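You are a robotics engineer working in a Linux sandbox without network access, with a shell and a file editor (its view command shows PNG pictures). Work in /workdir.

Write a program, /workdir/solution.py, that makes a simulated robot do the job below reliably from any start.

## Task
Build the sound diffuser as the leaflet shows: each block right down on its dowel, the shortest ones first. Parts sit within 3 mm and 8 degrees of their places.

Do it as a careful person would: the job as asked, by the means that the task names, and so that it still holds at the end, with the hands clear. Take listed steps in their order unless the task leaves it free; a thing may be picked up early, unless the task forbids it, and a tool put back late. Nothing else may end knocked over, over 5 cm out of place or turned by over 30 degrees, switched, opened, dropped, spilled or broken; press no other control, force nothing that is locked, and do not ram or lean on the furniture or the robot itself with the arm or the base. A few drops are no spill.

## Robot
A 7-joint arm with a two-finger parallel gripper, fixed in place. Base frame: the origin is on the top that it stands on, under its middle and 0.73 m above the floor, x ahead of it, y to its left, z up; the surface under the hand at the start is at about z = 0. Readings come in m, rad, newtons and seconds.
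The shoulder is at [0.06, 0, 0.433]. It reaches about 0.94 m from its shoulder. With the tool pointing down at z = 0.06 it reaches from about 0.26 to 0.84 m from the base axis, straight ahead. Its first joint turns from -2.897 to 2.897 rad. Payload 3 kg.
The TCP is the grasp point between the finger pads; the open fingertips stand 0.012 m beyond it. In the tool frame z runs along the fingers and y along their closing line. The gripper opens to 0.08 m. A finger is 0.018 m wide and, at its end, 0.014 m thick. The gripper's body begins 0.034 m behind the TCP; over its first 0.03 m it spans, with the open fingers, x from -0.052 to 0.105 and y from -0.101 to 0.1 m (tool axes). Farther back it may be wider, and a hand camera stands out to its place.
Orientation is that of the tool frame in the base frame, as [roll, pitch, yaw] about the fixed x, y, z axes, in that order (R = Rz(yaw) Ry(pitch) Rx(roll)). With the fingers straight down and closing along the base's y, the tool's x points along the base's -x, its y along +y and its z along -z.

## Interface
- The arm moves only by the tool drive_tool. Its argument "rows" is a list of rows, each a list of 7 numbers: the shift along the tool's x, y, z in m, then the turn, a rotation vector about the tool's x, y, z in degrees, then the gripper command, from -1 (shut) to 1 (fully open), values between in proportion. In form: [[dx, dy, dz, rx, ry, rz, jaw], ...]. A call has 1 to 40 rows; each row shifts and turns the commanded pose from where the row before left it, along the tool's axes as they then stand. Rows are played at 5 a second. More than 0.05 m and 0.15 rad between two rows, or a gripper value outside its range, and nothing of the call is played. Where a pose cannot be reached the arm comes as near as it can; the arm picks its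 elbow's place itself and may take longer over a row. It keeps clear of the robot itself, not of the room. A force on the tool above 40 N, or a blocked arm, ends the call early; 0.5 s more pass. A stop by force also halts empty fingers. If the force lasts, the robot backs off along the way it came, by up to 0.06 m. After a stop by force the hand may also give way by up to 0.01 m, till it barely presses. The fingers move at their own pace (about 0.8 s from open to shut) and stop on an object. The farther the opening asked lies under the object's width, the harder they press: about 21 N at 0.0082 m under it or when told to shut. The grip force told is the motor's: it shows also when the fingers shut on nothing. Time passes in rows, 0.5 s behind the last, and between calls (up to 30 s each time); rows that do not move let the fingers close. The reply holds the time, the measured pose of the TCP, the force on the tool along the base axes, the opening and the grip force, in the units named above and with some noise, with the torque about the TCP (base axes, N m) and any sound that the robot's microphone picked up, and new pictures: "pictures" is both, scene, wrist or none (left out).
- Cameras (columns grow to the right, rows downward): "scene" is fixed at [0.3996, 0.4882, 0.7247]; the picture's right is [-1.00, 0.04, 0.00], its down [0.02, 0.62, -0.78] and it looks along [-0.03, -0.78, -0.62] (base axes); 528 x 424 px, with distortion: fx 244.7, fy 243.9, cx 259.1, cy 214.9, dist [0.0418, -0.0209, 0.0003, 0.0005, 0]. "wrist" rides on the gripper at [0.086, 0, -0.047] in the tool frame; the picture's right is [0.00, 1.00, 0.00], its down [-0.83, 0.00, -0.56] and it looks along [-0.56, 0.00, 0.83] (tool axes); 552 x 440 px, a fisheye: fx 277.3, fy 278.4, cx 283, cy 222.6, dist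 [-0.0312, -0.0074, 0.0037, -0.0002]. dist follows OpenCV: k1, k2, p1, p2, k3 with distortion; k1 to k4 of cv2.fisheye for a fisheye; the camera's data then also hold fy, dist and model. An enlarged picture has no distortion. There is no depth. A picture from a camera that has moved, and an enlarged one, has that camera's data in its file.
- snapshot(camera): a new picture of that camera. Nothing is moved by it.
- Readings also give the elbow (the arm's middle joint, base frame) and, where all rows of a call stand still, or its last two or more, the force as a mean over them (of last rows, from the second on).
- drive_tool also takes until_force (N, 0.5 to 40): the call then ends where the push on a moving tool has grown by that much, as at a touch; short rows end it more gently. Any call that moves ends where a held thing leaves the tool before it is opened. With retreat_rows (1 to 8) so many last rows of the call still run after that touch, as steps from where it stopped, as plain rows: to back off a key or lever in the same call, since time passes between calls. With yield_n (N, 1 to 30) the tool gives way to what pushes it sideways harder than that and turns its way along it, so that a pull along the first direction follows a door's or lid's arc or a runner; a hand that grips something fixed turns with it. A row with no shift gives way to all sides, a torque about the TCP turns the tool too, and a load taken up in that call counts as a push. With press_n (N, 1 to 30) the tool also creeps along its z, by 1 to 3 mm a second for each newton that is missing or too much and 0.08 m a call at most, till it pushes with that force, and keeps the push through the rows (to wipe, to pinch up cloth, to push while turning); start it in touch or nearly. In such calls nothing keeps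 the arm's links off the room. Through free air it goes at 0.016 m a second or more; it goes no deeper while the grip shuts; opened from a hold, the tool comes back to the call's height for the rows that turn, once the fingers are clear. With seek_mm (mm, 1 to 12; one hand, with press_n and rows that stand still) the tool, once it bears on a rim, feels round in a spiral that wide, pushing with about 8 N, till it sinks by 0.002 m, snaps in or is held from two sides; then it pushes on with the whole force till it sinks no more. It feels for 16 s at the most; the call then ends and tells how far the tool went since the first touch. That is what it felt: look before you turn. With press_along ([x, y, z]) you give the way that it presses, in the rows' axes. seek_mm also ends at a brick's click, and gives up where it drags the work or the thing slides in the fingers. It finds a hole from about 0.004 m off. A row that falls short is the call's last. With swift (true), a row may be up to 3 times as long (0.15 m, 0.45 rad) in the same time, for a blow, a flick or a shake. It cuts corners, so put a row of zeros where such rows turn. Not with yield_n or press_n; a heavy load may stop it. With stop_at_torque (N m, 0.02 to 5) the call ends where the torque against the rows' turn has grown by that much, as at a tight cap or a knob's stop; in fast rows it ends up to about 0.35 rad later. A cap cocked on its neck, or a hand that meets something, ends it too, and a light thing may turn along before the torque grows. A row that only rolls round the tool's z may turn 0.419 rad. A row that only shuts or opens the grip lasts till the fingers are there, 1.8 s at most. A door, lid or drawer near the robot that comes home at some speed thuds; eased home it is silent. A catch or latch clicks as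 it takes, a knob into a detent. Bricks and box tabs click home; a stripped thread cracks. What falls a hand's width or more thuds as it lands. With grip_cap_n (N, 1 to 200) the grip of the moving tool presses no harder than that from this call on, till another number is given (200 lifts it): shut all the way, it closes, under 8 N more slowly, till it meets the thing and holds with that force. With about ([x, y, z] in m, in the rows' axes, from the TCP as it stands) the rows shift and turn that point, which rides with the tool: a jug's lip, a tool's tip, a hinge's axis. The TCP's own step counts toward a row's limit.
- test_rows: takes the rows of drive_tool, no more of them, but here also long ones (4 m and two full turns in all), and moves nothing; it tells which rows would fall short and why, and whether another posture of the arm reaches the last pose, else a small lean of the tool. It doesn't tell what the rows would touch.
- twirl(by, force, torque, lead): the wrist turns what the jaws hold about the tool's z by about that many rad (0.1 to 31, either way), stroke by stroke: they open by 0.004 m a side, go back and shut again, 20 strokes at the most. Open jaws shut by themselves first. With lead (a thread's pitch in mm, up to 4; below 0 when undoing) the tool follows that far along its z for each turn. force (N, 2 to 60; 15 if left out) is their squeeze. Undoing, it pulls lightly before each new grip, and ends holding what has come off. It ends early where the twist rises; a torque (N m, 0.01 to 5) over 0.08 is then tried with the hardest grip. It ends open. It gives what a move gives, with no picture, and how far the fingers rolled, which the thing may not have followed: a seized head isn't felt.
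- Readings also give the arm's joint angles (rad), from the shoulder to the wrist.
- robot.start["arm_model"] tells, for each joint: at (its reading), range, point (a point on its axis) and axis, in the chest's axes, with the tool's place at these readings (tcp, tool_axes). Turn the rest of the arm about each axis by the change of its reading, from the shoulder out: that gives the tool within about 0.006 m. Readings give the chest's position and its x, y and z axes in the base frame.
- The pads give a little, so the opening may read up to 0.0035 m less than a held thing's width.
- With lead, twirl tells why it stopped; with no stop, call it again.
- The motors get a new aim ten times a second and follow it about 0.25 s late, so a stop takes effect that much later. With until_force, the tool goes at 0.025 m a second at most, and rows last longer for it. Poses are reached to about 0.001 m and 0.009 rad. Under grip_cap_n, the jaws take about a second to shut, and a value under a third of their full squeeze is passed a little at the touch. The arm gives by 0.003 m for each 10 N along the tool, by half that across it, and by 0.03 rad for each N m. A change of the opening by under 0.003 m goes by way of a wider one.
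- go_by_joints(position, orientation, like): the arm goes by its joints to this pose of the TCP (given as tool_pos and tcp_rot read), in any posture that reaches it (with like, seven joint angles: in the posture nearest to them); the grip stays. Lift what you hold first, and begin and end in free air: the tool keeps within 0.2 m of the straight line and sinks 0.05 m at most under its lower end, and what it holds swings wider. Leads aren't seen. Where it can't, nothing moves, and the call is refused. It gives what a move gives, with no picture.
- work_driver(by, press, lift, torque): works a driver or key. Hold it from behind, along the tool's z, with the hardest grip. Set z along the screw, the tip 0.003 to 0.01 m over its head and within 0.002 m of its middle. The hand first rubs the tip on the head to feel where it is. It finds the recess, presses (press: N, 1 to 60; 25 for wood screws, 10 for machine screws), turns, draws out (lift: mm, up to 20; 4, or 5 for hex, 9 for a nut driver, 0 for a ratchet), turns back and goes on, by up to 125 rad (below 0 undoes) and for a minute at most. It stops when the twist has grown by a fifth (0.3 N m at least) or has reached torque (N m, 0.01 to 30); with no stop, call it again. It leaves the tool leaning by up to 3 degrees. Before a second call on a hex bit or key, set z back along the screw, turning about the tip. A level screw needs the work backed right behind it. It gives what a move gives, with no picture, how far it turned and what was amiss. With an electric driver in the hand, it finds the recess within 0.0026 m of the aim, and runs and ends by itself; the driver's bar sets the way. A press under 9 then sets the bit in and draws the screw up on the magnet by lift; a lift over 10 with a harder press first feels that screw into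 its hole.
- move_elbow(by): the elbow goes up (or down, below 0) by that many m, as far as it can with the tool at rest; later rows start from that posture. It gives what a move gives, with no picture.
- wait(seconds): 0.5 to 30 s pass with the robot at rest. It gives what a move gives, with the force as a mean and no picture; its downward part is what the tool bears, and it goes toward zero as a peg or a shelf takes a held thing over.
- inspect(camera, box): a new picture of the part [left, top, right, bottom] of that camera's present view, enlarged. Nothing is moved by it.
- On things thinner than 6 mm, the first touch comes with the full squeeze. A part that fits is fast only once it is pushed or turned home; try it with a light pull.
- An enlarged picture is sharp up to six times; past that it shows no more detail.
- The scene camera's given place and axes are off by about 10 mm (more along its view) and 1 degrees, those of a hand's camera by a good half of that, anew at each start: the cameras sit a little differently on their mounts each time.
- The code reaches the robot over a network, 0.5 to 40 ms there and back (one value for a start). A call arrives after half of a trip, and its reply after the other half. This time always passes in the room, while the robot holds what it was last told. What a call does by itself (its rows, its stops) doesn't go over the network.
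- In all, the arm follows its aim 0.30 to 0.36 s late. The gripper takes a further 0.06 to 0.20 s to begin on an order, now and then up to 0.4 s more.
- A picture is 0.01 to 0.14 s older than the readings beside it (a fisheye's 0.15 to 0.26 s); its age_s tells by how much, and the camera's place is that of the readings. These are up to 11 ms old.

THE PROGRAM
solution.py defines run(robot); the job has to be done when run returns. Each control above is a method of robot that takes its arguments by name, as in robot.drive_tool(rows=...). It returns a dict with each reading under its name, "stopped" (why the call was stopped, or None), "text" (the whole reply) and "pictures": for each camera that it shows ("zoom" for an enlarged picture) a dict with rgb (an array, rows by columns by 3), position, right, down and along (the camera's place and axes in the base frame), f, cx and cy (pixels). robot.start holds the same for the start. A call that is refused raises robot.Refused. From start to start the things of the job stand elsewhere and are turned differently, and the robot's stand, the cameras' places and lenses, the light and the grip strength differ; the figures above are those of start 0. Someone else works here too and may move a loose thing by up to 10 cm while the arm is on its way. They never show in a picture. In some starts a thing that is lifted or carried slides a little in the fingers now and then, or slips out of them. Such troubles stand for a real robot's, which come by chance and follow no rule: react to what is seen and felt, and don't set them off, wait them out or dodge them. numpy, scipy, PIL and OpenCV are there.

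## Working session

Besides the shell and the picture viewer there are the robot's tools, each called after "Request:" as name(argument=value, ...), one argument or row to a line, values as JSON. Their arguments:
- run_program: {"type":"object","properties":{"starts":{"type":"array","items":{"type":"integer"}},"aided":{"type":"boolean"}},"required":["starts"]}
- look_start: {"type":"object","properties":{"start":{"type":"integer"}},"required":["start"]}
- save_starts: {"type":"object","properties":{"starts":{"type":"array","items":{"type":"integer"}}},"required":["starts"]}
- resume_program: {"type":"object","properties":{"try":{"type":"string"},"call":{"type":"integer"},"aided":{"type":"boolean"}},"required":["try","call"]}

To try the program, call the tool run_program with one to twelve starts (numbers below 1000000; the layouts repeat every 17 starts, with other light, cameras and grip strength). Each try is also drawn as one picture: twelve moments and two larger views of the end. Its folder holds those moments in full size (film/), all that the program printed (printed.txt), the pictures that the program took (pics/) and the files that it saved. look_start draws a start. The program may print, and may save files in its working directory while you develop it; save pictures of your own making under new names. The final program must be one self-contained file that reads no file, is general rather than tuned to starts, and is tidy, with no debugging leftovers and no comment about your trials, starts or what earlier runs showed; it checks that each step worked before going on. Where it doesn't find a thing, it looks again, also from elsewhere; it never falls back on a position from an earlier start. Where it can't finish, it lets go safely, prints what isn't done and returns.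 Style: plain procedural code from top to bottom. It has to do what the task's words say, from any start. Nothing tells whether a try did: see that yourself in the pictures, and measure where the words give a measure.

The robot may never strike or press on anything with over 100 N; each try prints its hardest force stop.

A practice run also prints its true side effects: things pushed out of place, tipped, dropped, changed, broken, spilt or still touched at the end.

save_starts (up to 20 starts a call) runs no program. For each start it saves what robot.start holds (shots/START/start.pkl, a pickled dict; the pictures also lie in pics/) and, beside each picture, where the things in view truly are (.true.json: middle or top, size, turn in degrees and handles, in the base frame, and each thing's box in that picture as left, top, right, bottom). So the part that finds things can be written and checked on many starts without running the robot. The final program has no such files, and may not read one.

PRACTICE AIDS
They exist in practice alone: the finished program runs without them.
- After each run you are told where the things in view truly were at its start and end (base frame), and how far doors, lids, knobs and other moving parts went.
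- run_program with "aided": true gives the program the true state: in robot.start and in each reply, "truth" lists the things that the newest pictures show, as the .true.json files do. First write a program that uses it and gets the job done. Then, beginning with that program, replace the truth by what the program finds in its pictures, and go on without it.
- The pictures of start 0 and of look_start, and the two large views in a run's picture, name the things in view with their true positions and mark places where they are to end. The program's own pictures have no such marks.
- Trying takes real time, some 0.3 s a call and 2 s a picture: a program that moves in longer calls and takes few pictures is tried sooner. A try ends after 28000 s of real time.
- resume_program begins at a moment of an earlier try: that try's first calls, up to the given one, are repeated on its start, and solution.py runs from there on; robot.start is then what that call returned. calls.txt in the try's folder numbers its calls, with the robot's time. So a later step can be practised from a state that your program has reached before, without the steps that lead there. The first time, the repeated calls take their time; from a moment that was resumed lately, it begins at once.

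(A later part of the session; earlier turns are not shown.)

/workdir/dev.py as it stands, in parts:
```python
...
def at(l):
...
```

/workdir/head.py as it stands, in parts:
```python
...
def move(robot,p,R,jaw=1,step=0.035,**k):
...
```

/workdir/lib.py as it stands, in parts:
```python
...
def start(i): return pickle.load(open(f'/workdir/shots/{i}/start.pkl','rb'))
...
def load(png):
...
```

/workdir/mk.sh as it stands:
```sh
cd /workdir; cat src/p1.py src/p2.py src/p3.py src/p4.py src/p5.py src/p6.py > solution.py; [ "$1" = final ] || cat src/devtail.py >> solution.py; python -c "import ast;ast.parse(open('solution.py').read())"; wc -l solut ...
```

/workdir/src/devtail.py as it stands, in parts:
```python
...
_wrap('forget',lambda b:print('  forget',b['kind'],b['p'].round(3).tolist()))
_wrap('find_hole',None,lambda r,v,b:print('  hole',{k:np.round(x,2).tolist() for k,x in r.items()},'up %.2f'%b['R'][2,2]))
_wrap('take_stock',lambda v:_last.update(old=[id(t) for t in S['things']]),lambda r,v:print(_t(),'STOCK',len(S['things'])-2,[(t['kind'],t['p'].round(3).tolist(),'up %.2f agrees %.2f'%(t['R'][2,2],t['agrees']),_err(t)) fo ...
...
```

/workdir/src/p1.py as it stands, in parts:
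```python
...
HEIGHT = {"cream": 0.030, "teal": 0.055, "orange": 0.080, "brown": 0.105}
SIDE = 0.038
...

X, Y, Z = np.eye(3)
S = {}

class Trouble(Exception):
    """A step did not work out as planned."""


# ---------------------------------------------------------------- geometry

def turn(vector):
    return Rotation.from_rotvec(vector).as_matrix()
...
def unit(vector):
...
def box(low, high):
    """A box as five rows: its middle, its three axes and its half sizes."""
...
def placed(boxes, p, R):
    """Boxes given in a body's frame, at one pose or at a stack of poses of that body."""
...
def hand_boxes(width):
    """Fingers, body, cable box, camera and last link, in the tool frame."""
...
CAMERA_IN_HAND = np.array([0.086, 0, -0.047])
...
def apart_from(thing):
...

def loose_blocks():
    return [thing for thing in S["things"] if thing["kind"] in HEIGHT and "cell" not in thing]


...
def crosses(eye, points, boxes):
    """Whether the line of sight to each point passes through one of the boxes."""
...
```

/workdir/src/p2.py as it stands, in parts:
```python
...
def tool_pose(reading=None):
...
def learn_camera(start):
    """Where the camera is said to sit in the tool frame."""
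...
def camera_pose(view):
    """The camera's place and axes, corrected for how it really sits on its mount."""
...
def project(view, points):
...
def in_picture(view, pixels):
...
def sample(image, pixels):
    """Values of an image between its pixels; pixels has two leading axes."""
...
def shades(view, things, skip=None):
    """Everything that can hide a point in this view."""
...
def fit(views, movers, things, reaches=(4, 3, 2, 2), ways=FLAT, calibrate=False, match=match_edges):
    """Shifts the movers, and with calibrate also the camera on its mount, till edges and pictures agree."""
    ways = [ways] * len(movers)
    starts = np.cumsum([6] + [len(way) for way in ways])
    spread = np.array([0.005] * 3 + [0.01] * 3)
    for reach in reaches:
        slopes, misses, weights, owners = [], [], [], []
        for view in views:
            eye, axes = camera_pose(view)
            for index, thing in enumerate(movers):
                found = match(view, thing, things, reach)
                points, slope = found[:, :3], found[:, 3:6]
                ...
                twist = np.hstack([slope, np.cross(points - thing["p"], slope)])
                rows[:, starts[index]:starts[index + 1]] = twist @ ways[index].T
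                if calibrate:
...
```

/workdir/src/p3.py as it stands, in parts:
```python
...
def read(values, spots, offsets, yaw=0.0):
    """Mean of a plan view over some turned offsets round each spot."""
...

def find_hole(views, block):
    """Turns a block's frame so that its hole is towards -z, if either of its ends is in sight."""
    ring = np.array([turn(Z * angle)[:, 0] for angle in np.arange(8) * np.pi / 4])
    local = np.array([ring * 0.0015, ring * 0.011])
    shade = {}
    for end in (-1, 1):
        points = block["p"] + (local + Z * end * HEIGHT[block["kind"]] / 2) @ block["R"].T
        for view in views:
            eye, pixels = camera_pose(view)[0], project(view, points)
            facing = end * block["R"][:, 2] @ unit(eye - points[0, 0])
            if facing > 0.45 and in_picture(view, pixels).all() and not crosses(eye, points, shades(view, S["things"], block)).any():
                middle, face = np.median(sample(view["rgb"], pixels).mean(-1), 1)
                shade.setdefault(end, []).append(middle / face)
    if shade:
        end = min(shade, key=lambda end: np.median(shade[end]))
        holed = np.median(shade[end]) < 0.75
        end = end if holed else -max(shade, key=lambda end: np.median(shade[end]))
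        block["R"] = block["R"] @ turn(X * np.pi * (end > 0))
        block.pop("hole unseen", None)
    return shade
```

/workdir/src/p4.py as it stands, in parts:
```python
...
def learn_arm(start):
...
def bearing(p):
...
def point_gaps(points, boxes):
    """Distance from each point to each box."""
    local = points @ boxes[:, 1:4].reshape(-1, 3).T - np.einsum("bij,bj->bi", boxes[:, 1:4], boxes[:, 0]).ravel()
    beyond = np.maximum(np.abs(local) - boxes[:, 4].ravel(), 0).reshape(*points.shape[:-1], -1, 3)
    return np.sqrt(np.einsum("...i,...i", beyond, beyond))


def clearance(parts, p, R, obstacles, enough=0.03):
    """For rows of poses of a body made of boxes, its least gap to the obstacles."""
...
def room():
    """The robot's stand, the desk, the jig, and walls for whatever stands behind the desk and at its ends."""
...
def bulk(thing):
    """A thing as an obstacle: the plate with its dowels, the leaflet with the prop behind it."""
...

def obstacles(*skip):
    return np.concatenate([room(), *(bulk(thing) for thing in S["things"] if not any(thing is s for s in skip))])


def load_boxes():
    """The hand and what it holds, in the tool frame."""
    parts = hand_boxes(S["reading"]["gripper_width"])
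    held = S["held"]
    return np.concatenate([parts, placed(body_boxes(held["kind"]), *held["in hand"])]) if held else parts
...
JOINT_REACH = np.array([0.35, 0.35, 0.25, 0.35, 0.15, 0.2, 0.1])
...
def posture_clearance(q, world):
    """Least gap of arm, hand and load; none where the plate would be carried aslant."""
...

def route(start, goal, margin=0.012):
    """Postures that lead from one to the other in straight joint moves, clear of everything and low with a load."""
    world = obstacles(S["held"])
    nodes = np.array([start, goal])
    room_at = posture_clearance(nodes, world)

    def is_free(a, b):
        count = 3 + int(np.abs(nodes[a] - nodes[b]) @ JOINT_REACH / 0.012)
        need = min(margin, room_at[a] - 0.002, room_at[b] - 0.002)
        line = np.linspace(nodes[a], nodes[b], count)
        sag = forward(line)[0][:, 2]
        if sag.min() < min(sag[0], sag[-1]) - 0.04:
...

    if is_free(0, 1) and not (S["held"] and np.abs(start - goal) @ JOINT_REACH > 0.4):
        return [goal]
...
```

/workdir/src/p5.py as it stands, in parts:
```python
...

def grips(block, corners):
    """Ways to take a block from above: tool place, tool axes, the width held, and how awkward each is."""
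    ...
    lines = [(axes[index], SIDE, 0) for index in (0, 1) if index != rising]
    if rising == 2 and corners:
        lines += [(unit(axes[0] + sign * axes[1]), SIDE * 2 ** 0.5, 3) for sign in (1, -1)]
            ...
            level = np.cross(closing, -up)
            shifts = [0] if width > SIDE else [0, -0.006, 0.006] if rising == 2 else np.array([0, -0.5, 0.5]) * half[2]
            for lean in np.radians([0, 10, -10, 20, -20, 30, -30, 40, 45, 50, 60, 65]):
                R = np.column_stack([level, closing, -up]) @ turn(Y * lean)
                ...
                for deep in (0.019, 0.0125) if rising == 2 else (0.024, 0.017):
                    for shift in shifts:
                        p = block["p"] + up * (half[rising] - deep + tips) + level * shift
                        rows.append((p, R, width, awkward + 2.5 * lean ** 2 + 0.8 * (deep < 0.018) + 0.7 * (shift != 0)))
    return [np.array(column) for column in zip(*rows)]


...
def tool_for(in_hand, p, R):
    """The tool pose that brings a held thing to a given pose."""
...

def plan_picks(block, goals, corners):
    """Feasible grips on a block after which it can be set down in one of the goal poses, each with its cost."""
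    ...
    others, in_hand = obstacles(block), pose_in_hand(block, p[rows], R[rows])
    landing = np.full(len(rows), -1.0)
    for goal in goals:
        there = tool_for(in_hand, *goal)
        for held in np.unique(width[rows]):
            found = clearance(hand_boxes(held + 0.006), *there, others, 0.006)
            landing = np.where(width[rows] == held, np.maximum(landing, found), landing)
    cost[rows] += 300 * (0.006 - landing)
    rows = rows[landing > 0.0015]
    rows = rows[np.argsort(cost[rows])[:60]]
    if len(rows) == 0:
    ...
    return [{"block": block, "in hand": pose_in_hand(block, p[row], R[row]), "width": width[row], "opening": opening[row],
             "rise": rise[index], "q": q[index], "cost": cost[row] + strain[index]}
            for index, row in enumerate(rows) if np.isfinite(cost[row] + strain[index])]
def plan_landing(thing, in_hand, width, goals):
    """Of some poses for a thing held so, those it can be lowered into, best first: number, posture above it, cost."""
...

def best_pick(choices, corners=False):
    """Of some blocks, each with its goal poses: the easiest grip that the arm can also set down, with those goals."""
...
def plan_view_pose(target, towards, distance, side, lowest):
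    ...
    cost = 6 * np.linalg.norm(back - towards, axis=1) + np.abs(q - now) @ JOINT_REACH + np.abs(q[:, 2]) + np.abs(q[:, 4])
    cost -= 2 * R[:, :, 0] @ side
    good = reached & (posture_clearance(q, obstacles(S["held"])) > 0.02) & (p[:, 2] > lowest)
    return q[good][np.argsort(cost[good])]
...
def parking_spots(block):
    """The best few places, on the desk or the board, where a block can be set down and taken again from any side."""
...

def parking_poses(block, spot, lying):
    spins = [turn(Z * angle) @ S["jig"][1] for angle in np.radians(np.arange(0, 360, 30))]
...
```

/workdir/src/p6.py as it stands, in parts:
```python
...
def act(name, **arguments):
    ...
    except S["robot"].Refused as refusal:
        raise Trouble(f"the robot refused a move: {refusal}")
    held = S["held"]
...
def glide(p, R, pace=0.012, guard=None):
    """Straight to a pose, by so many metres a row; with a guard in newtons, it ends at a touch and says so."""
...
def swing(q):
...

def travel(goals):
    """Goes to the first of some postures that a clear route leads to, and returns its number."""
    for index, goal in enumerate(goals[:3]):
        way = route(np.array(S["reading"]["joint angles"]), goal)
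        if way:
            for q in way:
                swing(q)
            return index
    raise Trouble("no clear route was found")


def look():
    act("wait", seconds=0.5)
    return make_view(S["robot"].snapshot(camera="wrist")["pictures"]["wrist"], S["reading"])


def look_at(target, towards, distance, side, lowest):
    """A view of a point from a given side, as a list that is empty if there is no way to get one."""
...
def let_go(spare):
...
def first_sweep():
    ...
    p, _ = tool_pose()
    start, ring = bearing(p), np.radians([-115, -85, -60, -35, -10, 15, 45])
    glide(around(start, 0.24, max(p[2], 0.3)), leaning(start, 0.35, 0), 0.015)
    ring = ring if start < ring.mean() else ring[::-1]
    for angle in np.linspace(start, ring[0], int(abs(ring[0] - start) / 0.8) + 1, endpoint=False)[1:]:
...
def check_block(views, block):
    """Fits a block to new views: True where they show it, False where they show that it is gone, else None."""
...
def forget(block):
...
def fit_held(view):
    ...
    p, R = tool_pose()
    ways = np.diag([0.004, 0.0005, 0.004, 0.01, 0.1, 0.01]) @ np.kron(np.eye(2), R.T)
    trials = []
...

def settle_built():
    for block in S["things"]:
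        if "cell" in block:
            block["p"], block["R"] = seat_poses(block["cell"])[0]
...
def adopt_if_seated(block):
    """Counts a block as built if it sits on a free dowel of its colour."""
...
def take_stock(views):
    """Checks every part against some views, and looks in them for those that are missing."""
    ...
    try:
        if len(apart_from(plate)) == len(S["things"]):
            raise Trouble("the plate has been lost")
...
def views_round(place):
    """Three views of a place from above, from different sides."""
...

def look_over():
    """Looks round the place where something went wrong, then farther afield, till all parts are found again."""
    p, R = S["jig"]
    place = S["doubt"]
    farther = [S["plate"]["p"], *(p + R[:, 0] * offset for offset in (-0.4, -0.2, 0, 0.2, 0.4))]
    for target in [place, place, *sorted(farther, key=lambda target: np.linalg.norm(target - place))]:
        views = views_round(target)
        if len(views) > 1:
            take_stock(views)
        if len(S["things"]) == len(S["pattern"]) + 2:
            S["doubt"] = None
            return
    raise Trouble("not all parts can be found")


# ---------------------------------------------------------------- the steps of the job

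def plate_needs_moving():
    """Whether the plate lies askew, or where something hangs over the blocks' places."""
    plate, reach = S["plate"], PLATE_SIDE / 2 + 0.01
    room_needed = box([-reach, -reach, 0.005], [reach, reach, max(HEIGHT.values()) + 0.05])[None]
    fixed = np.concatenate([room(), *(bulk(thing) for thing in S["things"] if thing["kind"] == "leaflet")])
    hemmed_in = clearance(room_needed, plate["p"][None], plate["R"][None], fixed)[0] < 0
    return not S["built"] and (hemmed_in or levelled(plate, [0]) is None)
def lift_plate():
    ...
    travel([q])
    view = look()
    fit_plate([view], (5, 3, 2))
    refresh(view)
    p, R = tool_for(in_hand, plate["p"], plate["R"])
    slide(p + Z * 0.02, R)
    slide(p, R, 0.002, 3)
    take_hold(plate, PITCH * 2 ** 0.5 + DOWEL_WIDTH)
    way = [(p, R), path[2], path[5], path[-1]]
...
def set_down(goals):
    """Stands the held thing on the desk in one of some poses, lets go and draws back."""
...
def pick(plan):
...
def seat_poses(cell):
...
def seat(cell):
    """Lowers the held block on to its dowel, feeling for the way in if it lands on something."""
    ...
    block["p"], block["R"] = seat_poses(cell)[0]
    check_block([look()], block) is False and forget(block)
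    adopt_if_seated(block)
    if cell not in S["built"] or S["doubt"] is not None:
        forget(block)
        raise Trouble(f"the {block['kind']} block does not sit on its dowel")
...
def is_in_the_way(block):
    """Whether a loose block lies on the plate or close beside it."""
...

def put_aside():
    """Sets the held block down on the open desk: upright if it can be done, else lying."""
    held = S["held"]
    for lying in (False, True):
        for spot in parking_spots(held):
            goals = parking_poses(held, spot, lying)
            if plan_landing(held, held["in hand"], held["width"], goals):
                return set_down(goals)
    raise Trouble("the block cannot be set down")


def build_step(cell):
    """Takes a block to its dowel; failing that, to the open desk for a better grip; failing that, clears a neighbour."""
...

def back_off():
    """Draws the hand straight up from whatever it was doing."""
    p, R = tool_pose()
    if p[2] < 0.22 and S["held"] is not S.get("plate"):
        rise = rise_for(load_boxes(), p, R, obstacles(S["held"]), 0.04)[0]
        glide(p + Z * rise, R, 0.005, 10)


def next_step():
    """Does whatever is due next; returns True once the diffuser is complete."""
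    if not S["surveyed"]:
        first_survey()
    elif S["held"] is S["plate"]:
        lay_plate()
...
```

View /workdir/v/a.png

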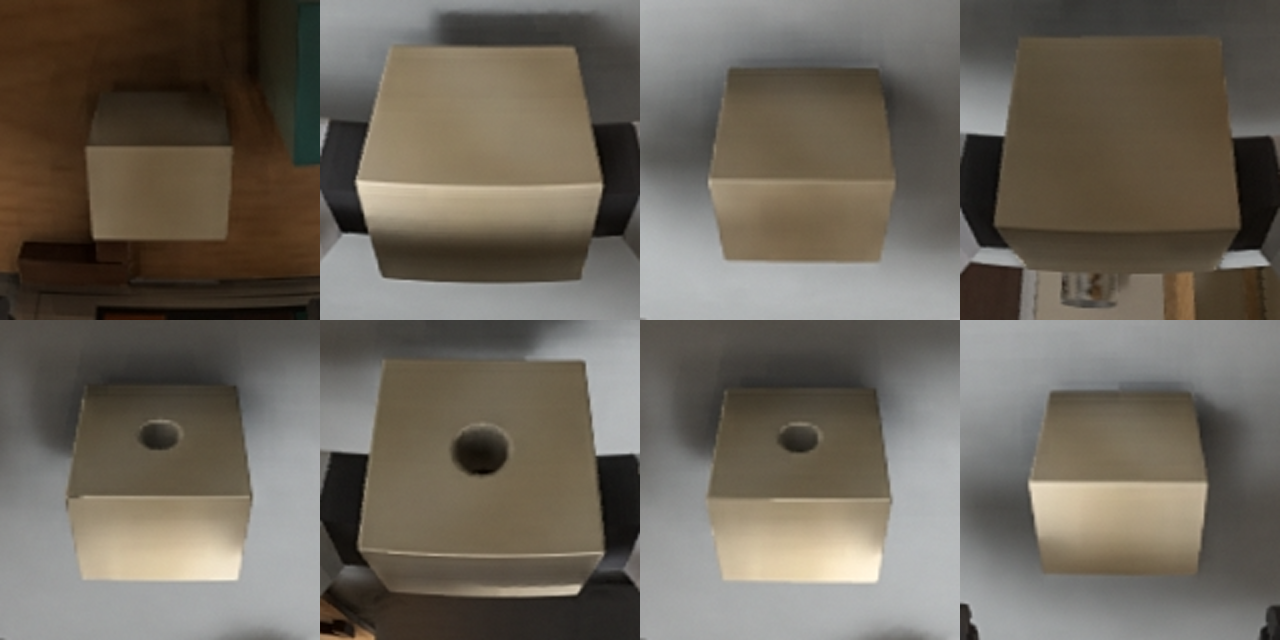

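```bash
cd /workdir; cat > ed1.py <<'E'
import re
def sub(f,a,b,n=1):
    s=open(f).read()
    assert s.count(a)>=1,(f,a)
    assert n==0 or s.count(a)==n,(f,a,s.count(a))
    open(f,'w').write(s.replace(a,b))
def cut(f,name,new):
    s=open(f).read()
    m=re.search(r'^def %s\(.*?(?=\n\n\n|\Z)'%name,s,re.S|re.M)
    assert m,name
    open(f,'w').write(s[:m.start()]+new.strip('\n')+('\n' if m.end()==len(s) else '')+s[m.end():])
E
cat > e.py <<'E'
exec(open('ed1.py').read())
cut('src/p3.py','find_hole','''
def find_hole(views, block):
    """Turns a block's frame so that its hole is towards -z, if either of its ends is in sight."""
    ring = np.array([turn(Z * angle)[:, 0] for angle in np.arange(12) * np.pi / 6])
    local = np.array([ring * 0.0022, ring * 0.009])
    shade = {}
    for end in (-1, 1):
        points = block["p"] + (local + Z * end * HEIGHT[block["kind"]] / 2) @ block["R"].T
        for view in views:
            eye, pixels = camera_pose(view)[0], project(view, points)
            facing = end * block["R"][:, 2] @ unit(eye - points[0, 0])
            clear = in_picture(view, pixels).all() and not crosses(eye, points, shades(view, S["things"], block)).any()
            if clear and facing > 0.45:
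                middle, face = np.percentile(sample(view["smooth"], pixels).mean(-1), 35, 1)
                shade.setdefault(end, []).append(middle / face)
    if shade:
        end = min(shade, key=lambda end: np.median(shade[end]))
        if np.median(shade[end]) > 0.82:
            end = -max(shade, key=lambda end: np.median(shade[end]))
        block["R"] = block["R"] @ turn(X * np.pi * (end > 0))
        block.pop("hole unseen", None)
    return shade
''')
sub('src/p5.py','''            shifts = [0] if width > SIDE else [0, -0.006, 0.006] if rising == 2 else np.array([0, -0.5, 0.5]) * half[2]
            for lean in np.radians([0, 10, -10, 20, -20, 30, -30, 40, 45, 50, 60, 65]):''','''            shifts = [] if width > SIDE else [0.006] if rising == 2 else [0.011, half[2] / 2, half[2] - 0.012]
            for lean in np.radians([0, 10, -10, 20, -20, 30, -30, 35, -35, 45, -45, 55, 60]):''')
sub('src/p5.py','''                    for shift in shifts:
                        p = block["p"] + up * (half[rising] - deep + tips) + level * shift
                        rows.append((p, R, width, awkward + 2.5 * lean ** 2 + 0.8 * (deep < 0.018) + 0.7 * (shift != 0)))''','''                    for shift in [0, *shifts, *np.negative(shifts)]:
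                        p = block["p"] + up * (half[rising] - deep + tips) + level * shift
                        rows.append((p, R, width, awkward + 1.5 * lean ** 2 + 0.8 * (deep < 0.018) + 9 * abs(shift) ** 0.5))''')
sub('src/p5.py','''    landing = np.full(len(rows), -1.0)
    for goal in goals:
        there = tool_for(in_hand, *goal)
        for held in np.unique(width[rows]):
            found = clearance(hand_boxes(held + 0.006), *there, others, 0.006)
            landing = np.where(width[rows] == held, np.maximum(landing, found), landing)
    cost[rows] += 300 * (0.006 - landing)
    rows = rows[landing > 0.0015]
''','''    landing = np.full(len(rows), np.inf)
    for goal in goals:
        there, axes = tool_for(in_hand, *goal)
        tilt = np.arccos(np.clip(-axes[:, 2, 2], -1, 1))
        for held in np.unique(width[rows]):
            some = np.flatnonzero((width[rows] == held) & (tilt < 1.4) & (1.5 * tilt ** 2 < landing - 0.01))
            found = clearance(hand_boxes(held + 0.006), there[some], axes[some], others, 0.006)
            toll = np.where(found > 0.0015, 300 * (0.006 - found) + 1.5 * tilt[some] ** 2, np.inf)
            landing[some] = np.minimum(landing[some], toll)
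    cost[rows] += landing
    rows = rows[np.isfinite(landing)]
''')
sub('src/p4.py','beyond = np.maximum(np.abs(local) - boxes[:, 4].ravel(), 0).reshape(*points.shape[:-1], -1, 3)','beyond = np.maximum(np.abs(local) - boxes[:, 4].ravel(), 0).reshape(*points.shape[:-1], len(boxes), 3)')
sub('src/p5.py','''    cost -= 2 * R[:, :, 0] @ side
    good = reached & (posture_clearance(q, obstacles(S["held"])) > 0.02) & (p[:, 2] > lowest)''','''    world = obstacles(S["held"])
    cost += 3 * crosses(target, p + R @ CAMERA_IN_HAND, world[point_gaps(target, world) > 0.002]) - 2 * R[:, :, 0] @ side
    good = reached & (posture_clearance(q, world) > 0.02) & (p[:, 2] > lowest)''')
cut('src/p5.py','parking_poses','''
def standing_poses(block, spot):
    return [(spot + Z * HEIGHT[block["kind"]] / 2, turn(Z * angle) @ S["jig"][1]) for angle in np.arange(12) * np.pi / 6]


def lying_poses(block, spot):
    """The ways to lay a block at a spot from which it can be stood up there with one more grip."""
    p, R = block["p"], block["R"]
    found = []
    for _, spin in standing_poses(block, spot):
        block.update(p=spot + Z * SIDE / 2, R=spin @ turn(Y * np.pi / 2))
        if best_pick([(block, standing_poses(block, spot))]):
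            found += [(block["p"], block["R"] @ turn(Z * quarter * np.pi / 2)) for quarter in range(4)]
    block.update(p=p, R=R)
    return found
''')
cut('src/p5.py','best_pick','''
def best_pick(choices):
    """Of some blocks, each with its goal poses: the easiest grip that the arm can also set down, if there is one."""
    plans = [plan for block, goals in choices for plan in plan_picks(block, goals)]
    for plan in sorted(plans, key=lambda plan: plan["cost"] + S["setbacks"] * S["random"].uniform(0, 0.8))[:25]:
        if plan_landing(plan["block"], plan["in hand"], plan["width"], plan["goals"]):
            return plan
    return None
''')
sub('src/p5.py','def grips(block, corners):','def grips(block):')
sub('src/p5.py','if rising == 2 and corners:','if rising == 2:')
sub('src/p5.py','def plan_picks(block, goals, corners):','def plan_picks(block, goals):')
sub('src/p5.py','grips(block, corners)','grips(block)')
sub('src/p5.py','''"rise": rise[index], "q": q[index], "cost"''','''"rise": rise[index], "q": q[index], "goals": goals, "cost"''')
E
python e.py
cat > t26.py <<'E'
PARTS=['p1','p2','p3','p4','p5','p6']
exec(open('dev.py').read())
L=pickle.load(open('runs/017_start8/short.pkl','rb'))
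v=at(L[164])
b=[t for t in S['things'] if 'hole unseen' in t][0]
def desc(pl):
    if not pl: return None
    p,R=tool_for(pl['in hand'],pl['block']['p'],pl['block']['R'])
    return 'lean %.0f cost %.1f'%(np.degrees(np.arcsin(R[2,0])),pl['cost'])
for kind in HEIGHT:
    b['kind']=kind
    spots=parking_spots(b); print(kind,np.round(spots,2).tolist())
    spot=spots[0]
    for a in range(0,360,30):
        b.update(p=spot+Z*SIDE/2,R=turn(Z*np.radians(a))@S['jig'][1]@turn(Y*np.pi/2))
        t=time.time(); print(a,desc(best_pick([(b,standing_poses(b,spot))])),'%.1f'%(time.time()-t),end=' | ')
    print()
E
python t26.py
```

```text
cream [[-0.23, -0.27, 0.0], [-0.28, -0.31, 0.0], [-0.27, -0.37, 0.0], [-0.32, -0.34, 0.0]]
0 lean -35 cost 3.6 0.6 | 30 lean 60 cost 4.8 0.7 | 60 lean -30 cost 6.5 0.6 | 90 None 0.4 | 120 None 0.4 | 150 lean -30 cost 9.4 0.7 | 180 lean -30 cost 7.6 0.8 | 210 None 0.4 | 240 lean -30 cost 5.8 0.8 | 270 lean 60 cost 4.9 0.8 | 300 lean 60 cost 4.6 0.8 | 330 lean -35 cost 4.0 0.7 | 
teal [[-0.23, -0.27, 0.0], [-0.28, -0.31, 0.0], [-0.27, -0.37, 0.0], [-0.32, -0.34, 0.0]]
0 lean -30 cost 2.4 0.6 | 30 lean -35 cost 3.2 0.7 | 60 lean -30 cost 4.0 0.6 | 90 None 0.4 | 120 None 0.4 | 150 lean -30 cost 5.8 0.7 | 180 lean -30 cost 6.0 0.8 | 210 None 0.4 | 240 lean -35 cost 4.8 0.8 | 270 lean -30 cost 3.7 0.9 | 300 lean 60 cost 3.8 0.9 | 330 lean -30 cost 2.7 0.8 | 
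orange [[-0.23, -0.27, 0.0], [-0.28, -0.31, 0.0], [-0.27, -0.37, 0.0], [-0.32, -0.34, 0.0]]
0 lean -35 cost 2.8 0.9 | 30 lean -30 cost 2.5 0.9 | 60 lean -20 cost 4.1 0.8 | 90 lean -35 cost 5.7 0.6 | 120 lean -20 cost 3.2 0.6 | 150 lean -10 cost 4.8 0.9 | 180 lean -10 cost 4.0 0.8 | 210 lean -30 cost 6.5 0.6 | 240 lean -30 cost 4.1 1.0 | 270 lean -20 cost 4.0 0.9 | 300 lean -20 cost 3.2 0.9 | 330 lean -30 cost 3.3 0.8 | 
brown [[-0.23, -0.27, 0.0], [-0.28, -0.31, 0.0], [-0.27, -0.37, 0.0], [-0.32, -0.34, 0.0]]
0 lean -30 cost 2.1 0.8 | 30 lean -30 cost 2.5 0.8 | 60 lean -20 cost 4.1 0.6 | 90 lean -20 cost 4.0 0.6 | 120 lean -10 cost 3.7 0.7 | 150 lean -10 cost 3.5 0.8 | 180 lean -10 cost 3.0 1.0 | 210 lean -10 cost 3.7 0.7 | 240 lean -30 cost 4.1 0.9 | 270 lean -30 cost 3.4 1.0 | 300 lean -30 cost 2.8 0.8 | 330 lean -30 cost 2.4 0.8 | 
```

```bash
cd /workdir; cat > e.py <<'E'
exec(open('ed1.py').read())
cut('src/p4.py','obstacles','''
def obstacles(*skip):
    """Everything to keep clear of, which includes the ground round a place where things are in doubt."""
    parts = [room(), *(bulk(thing) for thing in S["things"] if not any(thing is other for other in skip))]
    if S["doubt"] is not None:
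        parts.append(placed(box([-0.19, -0.19, 0], [0.19, 0.19, 0.125])[None], S["doubt"] * [1, 1, 0], S["jig"][1]))
    return np.concatenate(parts)
''')
sub('src/p1.py','''    """A step did not work out as planned."""
''','''    """A step did not work out as planned."""


class Refusal(Trouble):
    """The robot would not make a move."""
''')
sub('src/p6.py','raise Trouble(f"the robot refused a move: {refusal}")','raise Refusal(f"the robot refused a move: {refusal}")')
cut('src/p6.py','travel','''
def travel(goals):
    """Goes to the first of some postures that a clear route leads to, and returns its number."""
    refused = 0
    for index in (0, 0, 1, 1, 2, 3):
        way = index < len(goals) and route(np.array(S["reading"]["joint angles"]), goals[index], refused > 0)
        try:
            for q in way or []:
                swing(q)
        except Refusal:
            refused += 1
            continue
        if way:
            return index
    raise Trouble("no clear route was found")
''')
sub('src/p4.py','def route(start, goal, margin=0.012):','def route(start, goal, short_steps, margin=0.012):')
sub('src/p4.py','''        count = 3 + int(np.abs(nodes[a] - nodes[b]) @ JOINT_REACH / 0.012)
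''','''        count = 3 + int(np.abs(nodes[a] - nodes[b]) @ JOINT_REACH / 0.012)
        if short_steps and count > 40:
            return False
''')
sub('src/p4.py','if is_free(0, 1) and not (S["held"]','if is_free(0, 1) and not short_steps and not (S["held"]')
sub('src/p6.py','''    start, ring = bearing(p), np.radians([-115, -85, -60, -35, -10, 15, 45])
''','''    start, ring = bearing(p), np.radians([-115, -85, -60, -35, -10, 15, 45])
    ring += S["random"].uniform(-0.2, 0.2, len(ring)) * (S["setbacks"] > 0)
''')
cut('src/p6.py','refresh','''
def refresh(view, wanted=None):
    """Checks the loose blocks near the hand against a new view; the wanted one has to be seen in its place."""
    p, _ = tool_pose()
    for block in sorted(loose_blocks(), key=lambda block: np.linalg.norm(block["p"] - p), reverse=True):
        if np.linalg.norm(block["p"] - p) < 0.2:
            seen = check_block([view], block)
            if seen is False:
                forget(block)
            elif block is wanted and not seen and not S["setbacks"]:
                S["doubt"] = block["p"]
    if S["doubt"] is not None:
        raise Trouble("a block is no longer where it was")
''')
sub('src/p6.py','''    ways = np.diag([0.004, 0.0005, 0.004, 0.01, 0.1, 0.01]) @''','''    ways = np.diag([0.004, 0.0005, 0.004, 0.01, 0.1, 0.1 if held["width"] > SIDE else 0.01]) @''')
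cut('src/p6.py','look_over','''
def look_over():
    """Looks round the place where something went wrong, then farther afield, till all parts are found again."""
    p, R = S["jig"]
    place = S["doubt"]
    farther = [S["plate"]["p"], *(p + R[:, 0] * offset for offset in (-0.4, -0.2, 0, 0.2, 0.4))]
    for target in [place, place, *sorted(farther, key=lambda target: np.linalg.norm(target - place))]:
        views = views_round(target)
        if len(views) > 1:
            take_stock(views)
        if len(S["things"]) == len(S["pattern"]) + 2:
            break
    if not is_known(S["plate"]):
        raise Trouble("the plate cannot be found")
    S["doubt"] = None


def examine(block):
    """Looks at the ends of a fallen block, to learn which of them has the hole."""
    for end in sorted([block["R"][:, 2], -block["R"][:, 2]], key=lambda end: -end[2]):
        if "hole unseen" in block and end[2] > -0.3:
            find_hole(look_at(block["p"] + end * (HEIGHT[block["kind"]] / 2 + 0.004), end + 0.9 * Z, 0.17, end, 0.06), block)
''')
sub('src/p6.py','if len(apart_from(plate)) == len(S["things"]):','if not is_known(plate):')
sub('src/p1.py','''def loose_blocks():''','''def is_known(thing):
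    return len(apart_from(thing)) < len(S["things"])


def loose_blocks():''')
sub('src/p6.py','''    view = look()
    refresh(view)
    if block["R"][2, 2] > 0.9:
        find_hole([view], block)
        if block["R"][2, 2] < 0:
            raise Trouble("the block stands upside down")
''','''    view, axis = look(), block["R"][:, 2]
    refresh(view, block)
    find_hole([view], block)
    if block["R"][:, 2] @ axis < 0:
        raise Trouble("the block's hole is at its other end")
''')
sub('src/p6.py','''    check_block([look()], block) is False and forget(block)
    adopt_if_seated(block)
    if cell not in S["built"] or S["doubt"] is not None:
''','''    if check_block([look()], block) is not False:
        adopt_if_seated(block)
    if cell not in S["built"]:
''')
sub('src/p6.py','''    settle_built()
    S["setbacks"] = 0
''','''    settle_built()
''')
cut('src/p6.py','put_aside','''
def put_aside():
    """Sets the held block down on the open desk: upright if it can be done, else lying."""
    held = S["held"]
    for poses in (standing_poses, lying_poses):
        for spot in parking_spots(held):
            goals = poses(held, spot)
            if goals and plan_landing(held, held["in hand"], held["width"], goals):
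                return set_down(goals)
    raise Trouble("the block cannot be set down")
''')
cut('src/p6.py','build_step','''
def move_aside(blocks):
    """Takes one of some blocks to the open desk, where it is easier to grip; says whether that could be done."""
    spots = [parking_spots(block) for block in blocks]
    for poses in (standing_poses, lying_poses):
        for rank in range(3):
            plan = best_pick([(block, poses(block, places[rank])) for block, places in zip(blocks, spots)
                              if rank < len(places) and (poses is standing_poses or block["R"][2, 2] < 0.9)])
            if plan:
                pick(plan)
                set_down(plan["goals"])
                return True
    return False


def build_step(cell):
    """Takes a block to its dowel; failing that, to the open desk for a better grip; failing that, clears a neighbour."""
    kind = S["pattern"][cell]
    blocks = [block for block in loose_blocks() if is_in_the_way(block)]
    blocks = blocks or [block for block in loose_blocks() if block["kind"] == kind]
    if not blocks:
        S["doubt"] = S["plate"]["p"]
        raise Trouble(f"a {kind} block is missing")
    for block in blocks:
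        examine(block)
    plan = best_pick([(block, seat_poses(cell)) for block in blocks if block["kind"] == kind and "hole unseen" not in block])
    nearby = [other for other in loose_blocks() if not any(other is block for block in blocks)
              and any(np.linalg.norm(other["p"] - block["p"]) < 0.11 for block in blocks)]
    if plan:
        pick(plan)
        seat(cell)
    elif not move_aside(blocks) and not move_aside(nearby):
        raise Trouble("no block can be gripped")
''')
cut('src/p6.py','back_off','''
def back_off():
    """Draws the hand straight up from whatever it was doing, as far as there is room."""
    p, R = tool_pose()
    if S["surveyed"]:
        parts = placed(load_boxes(), p, R)
        lowest = (parts[:, 0, 2] - (np.abs(parts[:, 1:4, 2]) * parts[:, 4]).sum(1)).min()
        heights = np.arange(0, 0.16 - lowest, 0.005)
        spaces = clearance(load_boxes(), p + np.outer(heights, Z), np.tile(R, (len(heights), 1, 1)), room(), 0.003)
        free = np.minimum.accumulate(spaces >= spaces[:1] - 0.001)
        if free.sum() > 1:
            glide(p + Z * heights[free][-1], R, 0.005, 10)
''')
cut('src/p6.py','run','''
def give_up():
    """Puts down whatever is held, draws the hand clear and says what is left."""
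    try:
        if S["held"]:
            p, R = tool_pose()
            glide(p * [1, 1, 0], R, 0.003, 3)
            let_go(0.014)
        back_off()
    except Trouble as trouble:
        print(f"Setback: {trouble}.")
    left = [kind for cell, kind in S["pattern"].items() if cell not in S["built"]]
    print("Not done:", ", ".join(f"{left.count(kind)} {kind}" for kind in HEIGHT if kind in left) or "all", "blocks are not set.")


def run(robot):
    S.clear()
    S.update(robot=robot, reading=robot.start, jaw=1.0, held=None, things=[], pattern={}, built={}, mount=np.zeros(6),
             random=np.random.default_rng(0), doubt=None, surveyed=False, calibrated=False, setbacks=0)
    learn_arm(robot.start)
    learn_camera(robot.start)
    troubled, most_built, steps_left = False, 0, PATIENCE
    while steps_left > 0:
        steps_left -= 1
        try:
            if troubled:
                troubled = False
                back_off()
            if next_step():
                print("Done: every block sits on its dowel.")
                return
        except Trouble as trouble:
            print(f"Setback: {trouble}.")
            S["setbacks"] += 1
            troubled = True
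        if len(S["built"]) > most_built:
            most_built, steps_left, S["setbacks"] = len(S["built"]), PATIENCE, 0
    give_up()
''')
sub('src/p1.py','''X, Y, Z = np.eye(3)
''','''# How many steps may go by without one more block being set.
PATIENCE = 14

X, Y, Z = np.eye(3)
''')
sub('src/devtail.py',"'\\n'*12+","'\\n'*45+")
sub('src/devtail.py',"print('  hole',{k:np.round(x,2).tolist() for k,x in r.items()},'up %.2f'%b['R'][2,2])","print('  hole',{k:np.round(np.float64(x),2).tolist() for k,x in r.items()},'up %.2f'%b['R'][2,2])")
E
python e.py; sed -i 's/ways = \[ways\] \* len(movers)\n//' src/p2.py; python - <<'E'
exec(open('/workdir/ed1.py').read())
f='/workdir/src/p2.py'
sub(f,'''    ways = [ways] * len(movers)
    starts = np.cumsum([6] + [len(way) for way in ways])
''','''    starts = 6 + len(ways) * np.arange(len(movers) + 1)
''')
sub(f,'twist @ ways[index].T','twist @ ways.T')
sub(f,'@ ways[index]','@ ways')
E
sh mk.sh; python -m pyflakes solution.py 2>&1 | head; grep -n "parking_poses\|best_pick" src/*.py
```

```text
1886 solution.py
python3.13: No module named pyflakes
src/p5.py:136:def best_pick(choices):
src/p5.py:211:        if best_pick([(block, standing_poses(block, spot))]):
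src/p6.py:503:            plan = best_pick([(block, poses(block, places[rank])) for block, places in zip(blocks, spots)
src/p6.py:522:    plan = best_pick([(block, seat_poses(cell)) for block in blocks if block["kind"] == kind and "hole unseen" not in block])
```

Request:
run_program(
  starts=[0,1,2,3,4,7,8,10],
  aided=true,
)

```text
start 0: the program ran to its end; ended at 1598 s after 787 calls; force stops 0; side effects: none; picture: runs/018_start0/film.png
truly, at the start (base frame, m): cream diffuser block middle [0.322, 0.075, 0.024], turned -132.0 degrees; cream diffuser block middle [0.272, 0.024, 0.024], turned -136.0 degrees; cream diffuser block middle [0.221, -0.027, 0.024], turned -138.0 degrees; teal diffuser block middle [0.371, 0.027, 0.037], turned -139.0 degrees; teal diffuser block middle [0.32, -0.024, 0.037], turned -130.0 degrees; teal diffuser block middle [0.269, -0.075, 0.037], turned -133.0 degrees; teal diffuser block middle [0.419, -0.021, 0.037], turned -137.0 degrees; orange diffuser block middle [-0.109, -0.361, 0.049], turned -139.0 degrees; orange diffuser block middle [-0.049, -0.297, 0.049], turned -132.0 degrees; orange diffuser block middle [0.001, -0.246, 0.049], turned -140.0 degrees; orange diffuser block middle [-0.052, -0.396, 0.049], turned -137.0 degrees; brown diffuser block middle [-0.001, -0.345, 0.062], turned -134.0 degrees; brown diffuser block middle [0.049, -0.294, 0.062], turned -137.0 degrees; brown diffuser block middle [-0.004, -0.444, 0.062], turned -137.0 degrees; brown diffuser block middle [0.047, -0.393, 0.062], turned -137.0 degrees; sliding door middle [0.324, -0.368, 0.311], slid to 0.97 (shut 0.0, open 0.97)
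truly, at the end (base frame, m): cream diffuser block middle [0.303, 0.331, 0.033], turned -135.0 degrees; cream diffuser block middle [0.247, 0.217, 0.033], turned -45.0 degrees; cream diffuser block middle [0.303, 0.217, 0.033], turned 137.0 degrees; teal diffuser block middle [0.331, 0.302, 0.046], turned -45.0 degrees; teal diffuser block middle [0.331, 0.246, 0.046], turned -134.0 degrees; teal diffuser block middle [0.303, 0.161, 0.046], turned -45.0 degrees; teal diffuser block middle [0.246, 0.274, 0.046], turned -45.0 degrees; orange diffuser block middle [0.274, 0.302, 0.058], turned -45.0 degrees; orange diffuser block middle [-0.049, -0.297, 0.049], turned -132.0 degrees; orange diffuser block middle [0.001, -0.246, 0.049], turned -140.0 degrees; orange diffuser block middle [-0.052, -0.396, 0.049], turned -137.0 degrees; brown diffuser block middle [-0.001, -0.345, 0.062], turned -134.0 degrees; brown diffuser block middle [0.049, -0.294, 0.062], turned -137.0 degrees; brown diffuser block middle [-0.004, -0.444, 0.062], turned -137.0 degrees; brown diffuser block middle [0.047, -0.393, 0.062], turned -137.0 degrees
truly, parts that move: sliding door slides from 0 (shut) to 970 (open) mm: 970 at the start, 970 to 970 on the way, 970 at the end
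posture off by 0.15 [-1.7   0.03 -0.03  2.64  0.11  0.71 -2.2 ] [-1.55  0.03 -0.18  2.64  0.12  0.72 -2.21]
  plate [300.96 247.15] 45.88 agrees 0.00 of 0 
#648 t=1335 STOCK 14 []
  plate [306.81 240.36] 44.51 agrees 0.74 of 80 
  forget cream [0.307, 0.212, 0.033]
#657 t=1352 STOCK 13 []
  #661 posture off by 0.26 [-1.77 -0.03 -0.    2.85  0.02  0.45 -1.12] [-1.52 -0.03 -0.26  2.85  0.    0.45 -1.1 ]
  #664 posture off by 0.18 [-1.61 -0.02 -0.05  2.8   0.34  0.44  1.8 ] [-1.43 -0.02 -0.23  2.8   0.34  0.44  1.8 ]
  plate [304.51 238.9 ] 45.01 agrees 0.68 of 97 
#666 t=1368 STOCK 13 []
  plate [304.51 238.9 ] 45.01 agrees 0.83 of 6 
#675 t=1389 STOCK 13 []
  plate [306.36 242.08] 46.19 agrees 0.65 of 169 
#684 t=1403 STOCK 13 []
  plate [300.99 246.81] 45.84 agrees 0.86 of 396 
#693 t=1419 STOCK 13 []
  #694 posture off by 0.18 [ 0.24  0.05  0.    2.72 -0.02  0.55 -0.06] [ 0.07  0.05  0.18  2.72 -0.03  0.55 -0.04]
  #700 posture off by 0.17 [ 0.19  0.12  0.05  2.84 -0.39 -0.02 -3.62] [ 0.06  0.12  0.13  2.83 -0.56 -0.01 -3.49]
  plate [301.82 245.29] 45.67 agrees 0.72 of 433 err [-1.2 -0.7  1. ] yaw 0.7 tilt 0/0.0
  hole {-1: [1.04, 1.03]} up 1.00
#702 t=1434 STOCK 14 [('cream', [0.302, 0.217, 0.033], 'up 1.00 agrees 0.85', 'err [-0.9  0.  -0. ] yaw -1.3 tilt 0/0.0')]
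  #706 posture off by 0.30 [ 0.88  0.03 -0.02  2.75  0.14  0.48  1.66] [0.58 0.03 0.28 2.75 0.12 0.47 1.68]
  plate [302.68 246.04] 45.57 agrees 0.67 of 349 err [-0.3  0.   1. ] yaw 0.6 tilt 0/0.0
#711 t=1452 STOCK 14 []
Setback: a cream block is missing.
  plate [302.52 245.93] 45.73 agrees 0.72 of 349 err [-0.5 -0.1  1. ] yaw 0.7 tilt 0/0.0
#720 t=1470 STOCK 14 []
  plate [302.86 246.09] 45.57 agrees 0.69 of 340 err [-0.1  0.1  1. ] yaw 0.6 tilt 0/0.0
#729 t=1484 STOCK 14 []
  plate [302.67 246.19] 45.58 agrees 0.75 of 319 err [-0.3  0.2  1. ] yaw 0.6 tilt 0/0.0
#738 t=1503 STOCK 14 []
  #739 posture off by 0.24 [ 0.24  0.03  0.    2.6  -0.    0.63  1.96] [ 0.48  0.03 -0.24  2.6   0.01  0.63  1.95]
  plate [301.79 245.31] 45.67 agrees 0.81 of 378 
#747 t=1524 STOCK 14 []
  plate [301.82 246.79] 45.69 agrees 0.83 of 340 
#756 t=1542 STOCK 14 []
  plate [300.9  246.65] 45.79 agrees 0.91 of 117 
#767 t=1561 STOCK 14 []
  plate [299.01 247.63] 46.60 agrees 1.00 of 20 
#778 t=1580 STOCK 14 []
  plate [299.01 247.63] 46.60 agrees 0.00 of 0 
#787 t=1598 STOCK 14 []
Not done: 1 cream, 3 orange, 4 brown blocks are not set.













































END #787 t=1598 built 7 cpu 309

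start 1: the program ran to its end; ended at 1040 s after 542 calls; force stops 0; side effects: none; picture: runs/018_start1/film.png
truly, at the start (base frame, m): cream diffuser block middle [0.322, 0.075, 0.024], turned -132.0 degrees; cream diffuser block middle [0.272, 0.024, 0.024], turned -136.0 degrees; cream diffuser block middle [0.221, -0.027, 0.024], turned -138.0 degrees; teal diffuser block middle [0.371, 0.027, 0.037], turned -139.0 degrees; teal diffuser block middle [0.32, -0.024, 0.037], turned -130.0 degrees; teal diffuser block middle [0.269, -0.075, 0.037], turned -133.0 degrees; teal diffuser block middle [0.419, -0.021, 0.037], turned -137.0 degrees; orange diffuser block middle [0.001, -0.246, 0.049], turned -140.0 degrees; orange diffuser block middle [-0.052, -0.396, 0.049], turned -137.0 degrees; brown diffuser block middle [-0.001, -0.345, 0.062], turned -134.0 degrees; brown diffuser block middle [0.05, -0.294, 0.062], turned -137.0 degrees; brown diffuser block middle [0.0, -0.461, 0.062], turned -28.0 degrees; brown diffuser block middle [0.047, -0.393, 0.062], turned -137.0 degrees; diffuser leaflet middle [0.46, -0.118, 0.148], turned -135.0 degrees; sliding door middle [0.325, -0.368, 0.311], slid to 0.97 (shut 0.0, open 0.97); diffuser back plate middle [0.159, -0.185, 0.026], turned -135.0 degrees
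truly, at the end (base frame, m): cream diffuser block middle [0.387, 0.244, 0.033], turned -135.0 degrees; cream diffuser block middle [0.273, 0.3, 0.033], turned -44.0 degrees; cream diffuser block middle [0.273, 0.243, 0.033], turned 135.0 degrees; teal diffuser block middle [0.358, 0.215, 0.046], turned -135.0 degrees; teal diffuser block middle [0.302, 0.215, 0.046], turned -135.0 degrees; teal diffuser block middle [0.217, 0.243, 0.046], turned -45.0 degrees; teal diffuser block middle [0.33, 0.3, 0.046], turned -44.0 degrees; orange diffuser block middle [0.358, 0.272, 0.058], turned -135.0 degrees; orange diffuser block middle [-0.049, -0.297, 0.049], turned -132.0 degrees; orange diffuser block middle [0.001, -0.246, 0.049], turned -140.0 degrees; orange diffuser block middle [0.302, 0.271, 0.058], turned 45.0 degrees; brown diffuser block middle [-0.001, -0.345, 0.062], turned -134.0 degrees; brown diffuser block middle [0.05, -0.294, 0.062], turned -137.0 degrees; brown diffuser block middle [0.0, -0.461, 0.062], turned -28.0 degrees; brown diffuser block middle [0.047, -0.393, 0.062], turned -137.0 degrees
truly, parts that move: sliding door slides from 0 (shut) to 970 (open) mm: 970 at the start, 970 to 970 on the way, 970 at the end
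44.83 agrees 0.73 of 126 
  forget cream [0.273, 0.24, 0.033]
  hole {-1: [0.99, 1.02, 0.96]} up 1.00
#403 t=765 STOCK 14 [('brown', [0.047, -0.393, 0.062], 'up 1.00 agrees 0.77', 'err [-0.1  0.1 -0.5] yaw 1.0 tilt 0/0.0')]
  #410 posture off by 0.37 [-1.56  0.03  0.    2.74 -0.03  0.4   1.19] [-1.19  0.03 -0.36  2.74  0.    0.4   1.16]
  plate [299.88 243.27] -42.88 agrees 0.86 of 75 
  forget cream [0.27, 0.299, 0.033]
#412 t=784 STOCK 13 []
  plate [300.32 242.97] -42.51 agrees 0.89 of 38 
#421 t=798 STOCK 13 []
  plate [300.78 241.51] -44.53 agrees 0.53 of 64 
#430 t=816 STOCK 13 []
  plate [301.55 242.54] -44.79 agrees 0.86 of 225 
#441 t=838 STOCK 13 []
  plate [301.73 244.12] -44.55 agrees 0.84 of 318 
#451 t=857 STOCK 13 []
  plate [301.52 243.09] -44.50 agrees 0.69 of 319 err [-0.5  0.1  1. ] yaw 0.5 tilt 0/0.0
#460 t=881 STOCK 13 []
  plate [301.49 243.27] -44.60 agrees 0.62 of 334 err [-0.5  0.3  1. ] yaw 0.4 tilt 0/0.0
#469 t=900 STOCK 13 []
Setback: a cream block is missing.
  #476 posture off by 0.15 [ 0.75 -0.03 -0.03  2.87  0.18  0.44 -0.45] [ 0.9  -0.03 -0.18  2.87  0.17  0.45 -0.45]
  plate [301.95 243.17] -44.78 agrees 0.55 of 320 err [-0.   0.2  1. ] yaw 0.2 tilt 0/0.0
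#478 t=921 STOCK 13 []
  #479 posture off by 0.18 [ 0.73 -0.06 -0.01  2.74  0.05  0.6  -1.51] [ 0.9  -0.06 -0.19  2.74  0.03  0.6  -1.49]
  plate [301.59 243.34] -44.48 agrees 0.66 of 337 err [-0.4  0.3  1. ] yaw 0.5 tilt 0/0.0
  hole {1: [1.04]} up 1.00
#487 t=938 STOCK 14 [('cream', [0.273, 0.243, 0.033], 'up 1.00 agrees 0.86', 'err [ 0.3  0.1 -0. ] yaw 0.5 tilt 0/0.0')]
  #488 posture off by 0.15 [ 0.83  0.01 -0.02  2.81  0.23  0.38  1.92] [0.68 0.01 0.13 2.81 0.23 0.38 1.93]
  plate [301.67 243.33] -44.50 agrees 0.68 of 313 err [-0.3  0.3  1. ] yaw 0.5 tilt 0/0.0
#496 t=954 STOCK 14 []
  plate [301.7  243.39] -44.66 agrees 0.75 of 391 err [-0.3  0.4  1. ] yaw 0.3 tilt 0/0.0
#505 t=972 STOCK 14 []
  plate [301.69 243.79] -44.70 agrees 0.83 of 436 
  forget cream [0.273, 0.244, 0.033]
#514 t=990 STOCK 13 []
  plate [301.36 242.72] -44.67 agrees 0.87 of 144 
#524 t=1009 STOCK 13 []
  #525 posture off by 0.18 [-1.62 -0.07 -0.    2.85  0.02  0.42  2.  ] [-1.46 -0.07 -0.18  2.85 -0.    0.43  2.01]
  plate [302.48 242.53] -43.94 agrees 1.00 of 27 
#533 t=1023 STOCK 13 []
  plate [302.48 242.53] -43.94 agrees 0.00 of 0 
#542 t=1040 STOCK 13 []
Not done: 2 cream, 2 orange, 4 brown blocks are not set.













































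END #542 t=1040 built 7 cpu 156

start 2: the program ran to its end; ended at 1364 s after 665 calls; force stops 0; side effects: none; picture: runs/018_start2/film.png
truly, at the start (base frame, m): cream diffuser block middle [0.322, 0.075, 0.024], turned -132.0 degrees; cream diffuser block middle [0.272, 0.024, 0.024], turned -136.0 degrees; cream diffuser block middle [0.221, -0.027, 0.024], turned -138.0 degrees; teal diffuser block middle [0.398, 0.043, 0.037], turned 138.0 degrees; teal diffuser block middle [0.32, -0.024, 0.037], turned -130.0 degrees; teal diffuser block middle [0.269, -0.075, 0.037], turned -133.0 degrees; teal diffuser block middle [0.445, 0.006, 0.037], turned -112.0 degrees; orange diffuser block middle [-0.1, -0.348, 0.049], turned -138.0 degrees; orange diffuser block middle [-0.049, -0.297, 0.049], turned -132.0 degrees; orange diffuser block middle [0.001, -0.246, 0.049], turned -140.0 degrees; orange diffuser block middle [-0.052, -0.396, 0.049], turned -137.0 degrees; brown diffuser block middle [-0.001, -0.345, 0.062], turned -134.0 degrees; brown diffuser block middle [0.05, -0.294, 0.062], turned -137.0 degrees; brown diffuser block middle [-0.021, -0.451, 0.062], turned -171.0 degrees; brown diffuser block middle [0.047, -0.393, 0.062], turned -137.0 degrees; sliding door middle [0.325, -0.368, 0.311], slid to 0.97 (shut 0.0, open 0.97)
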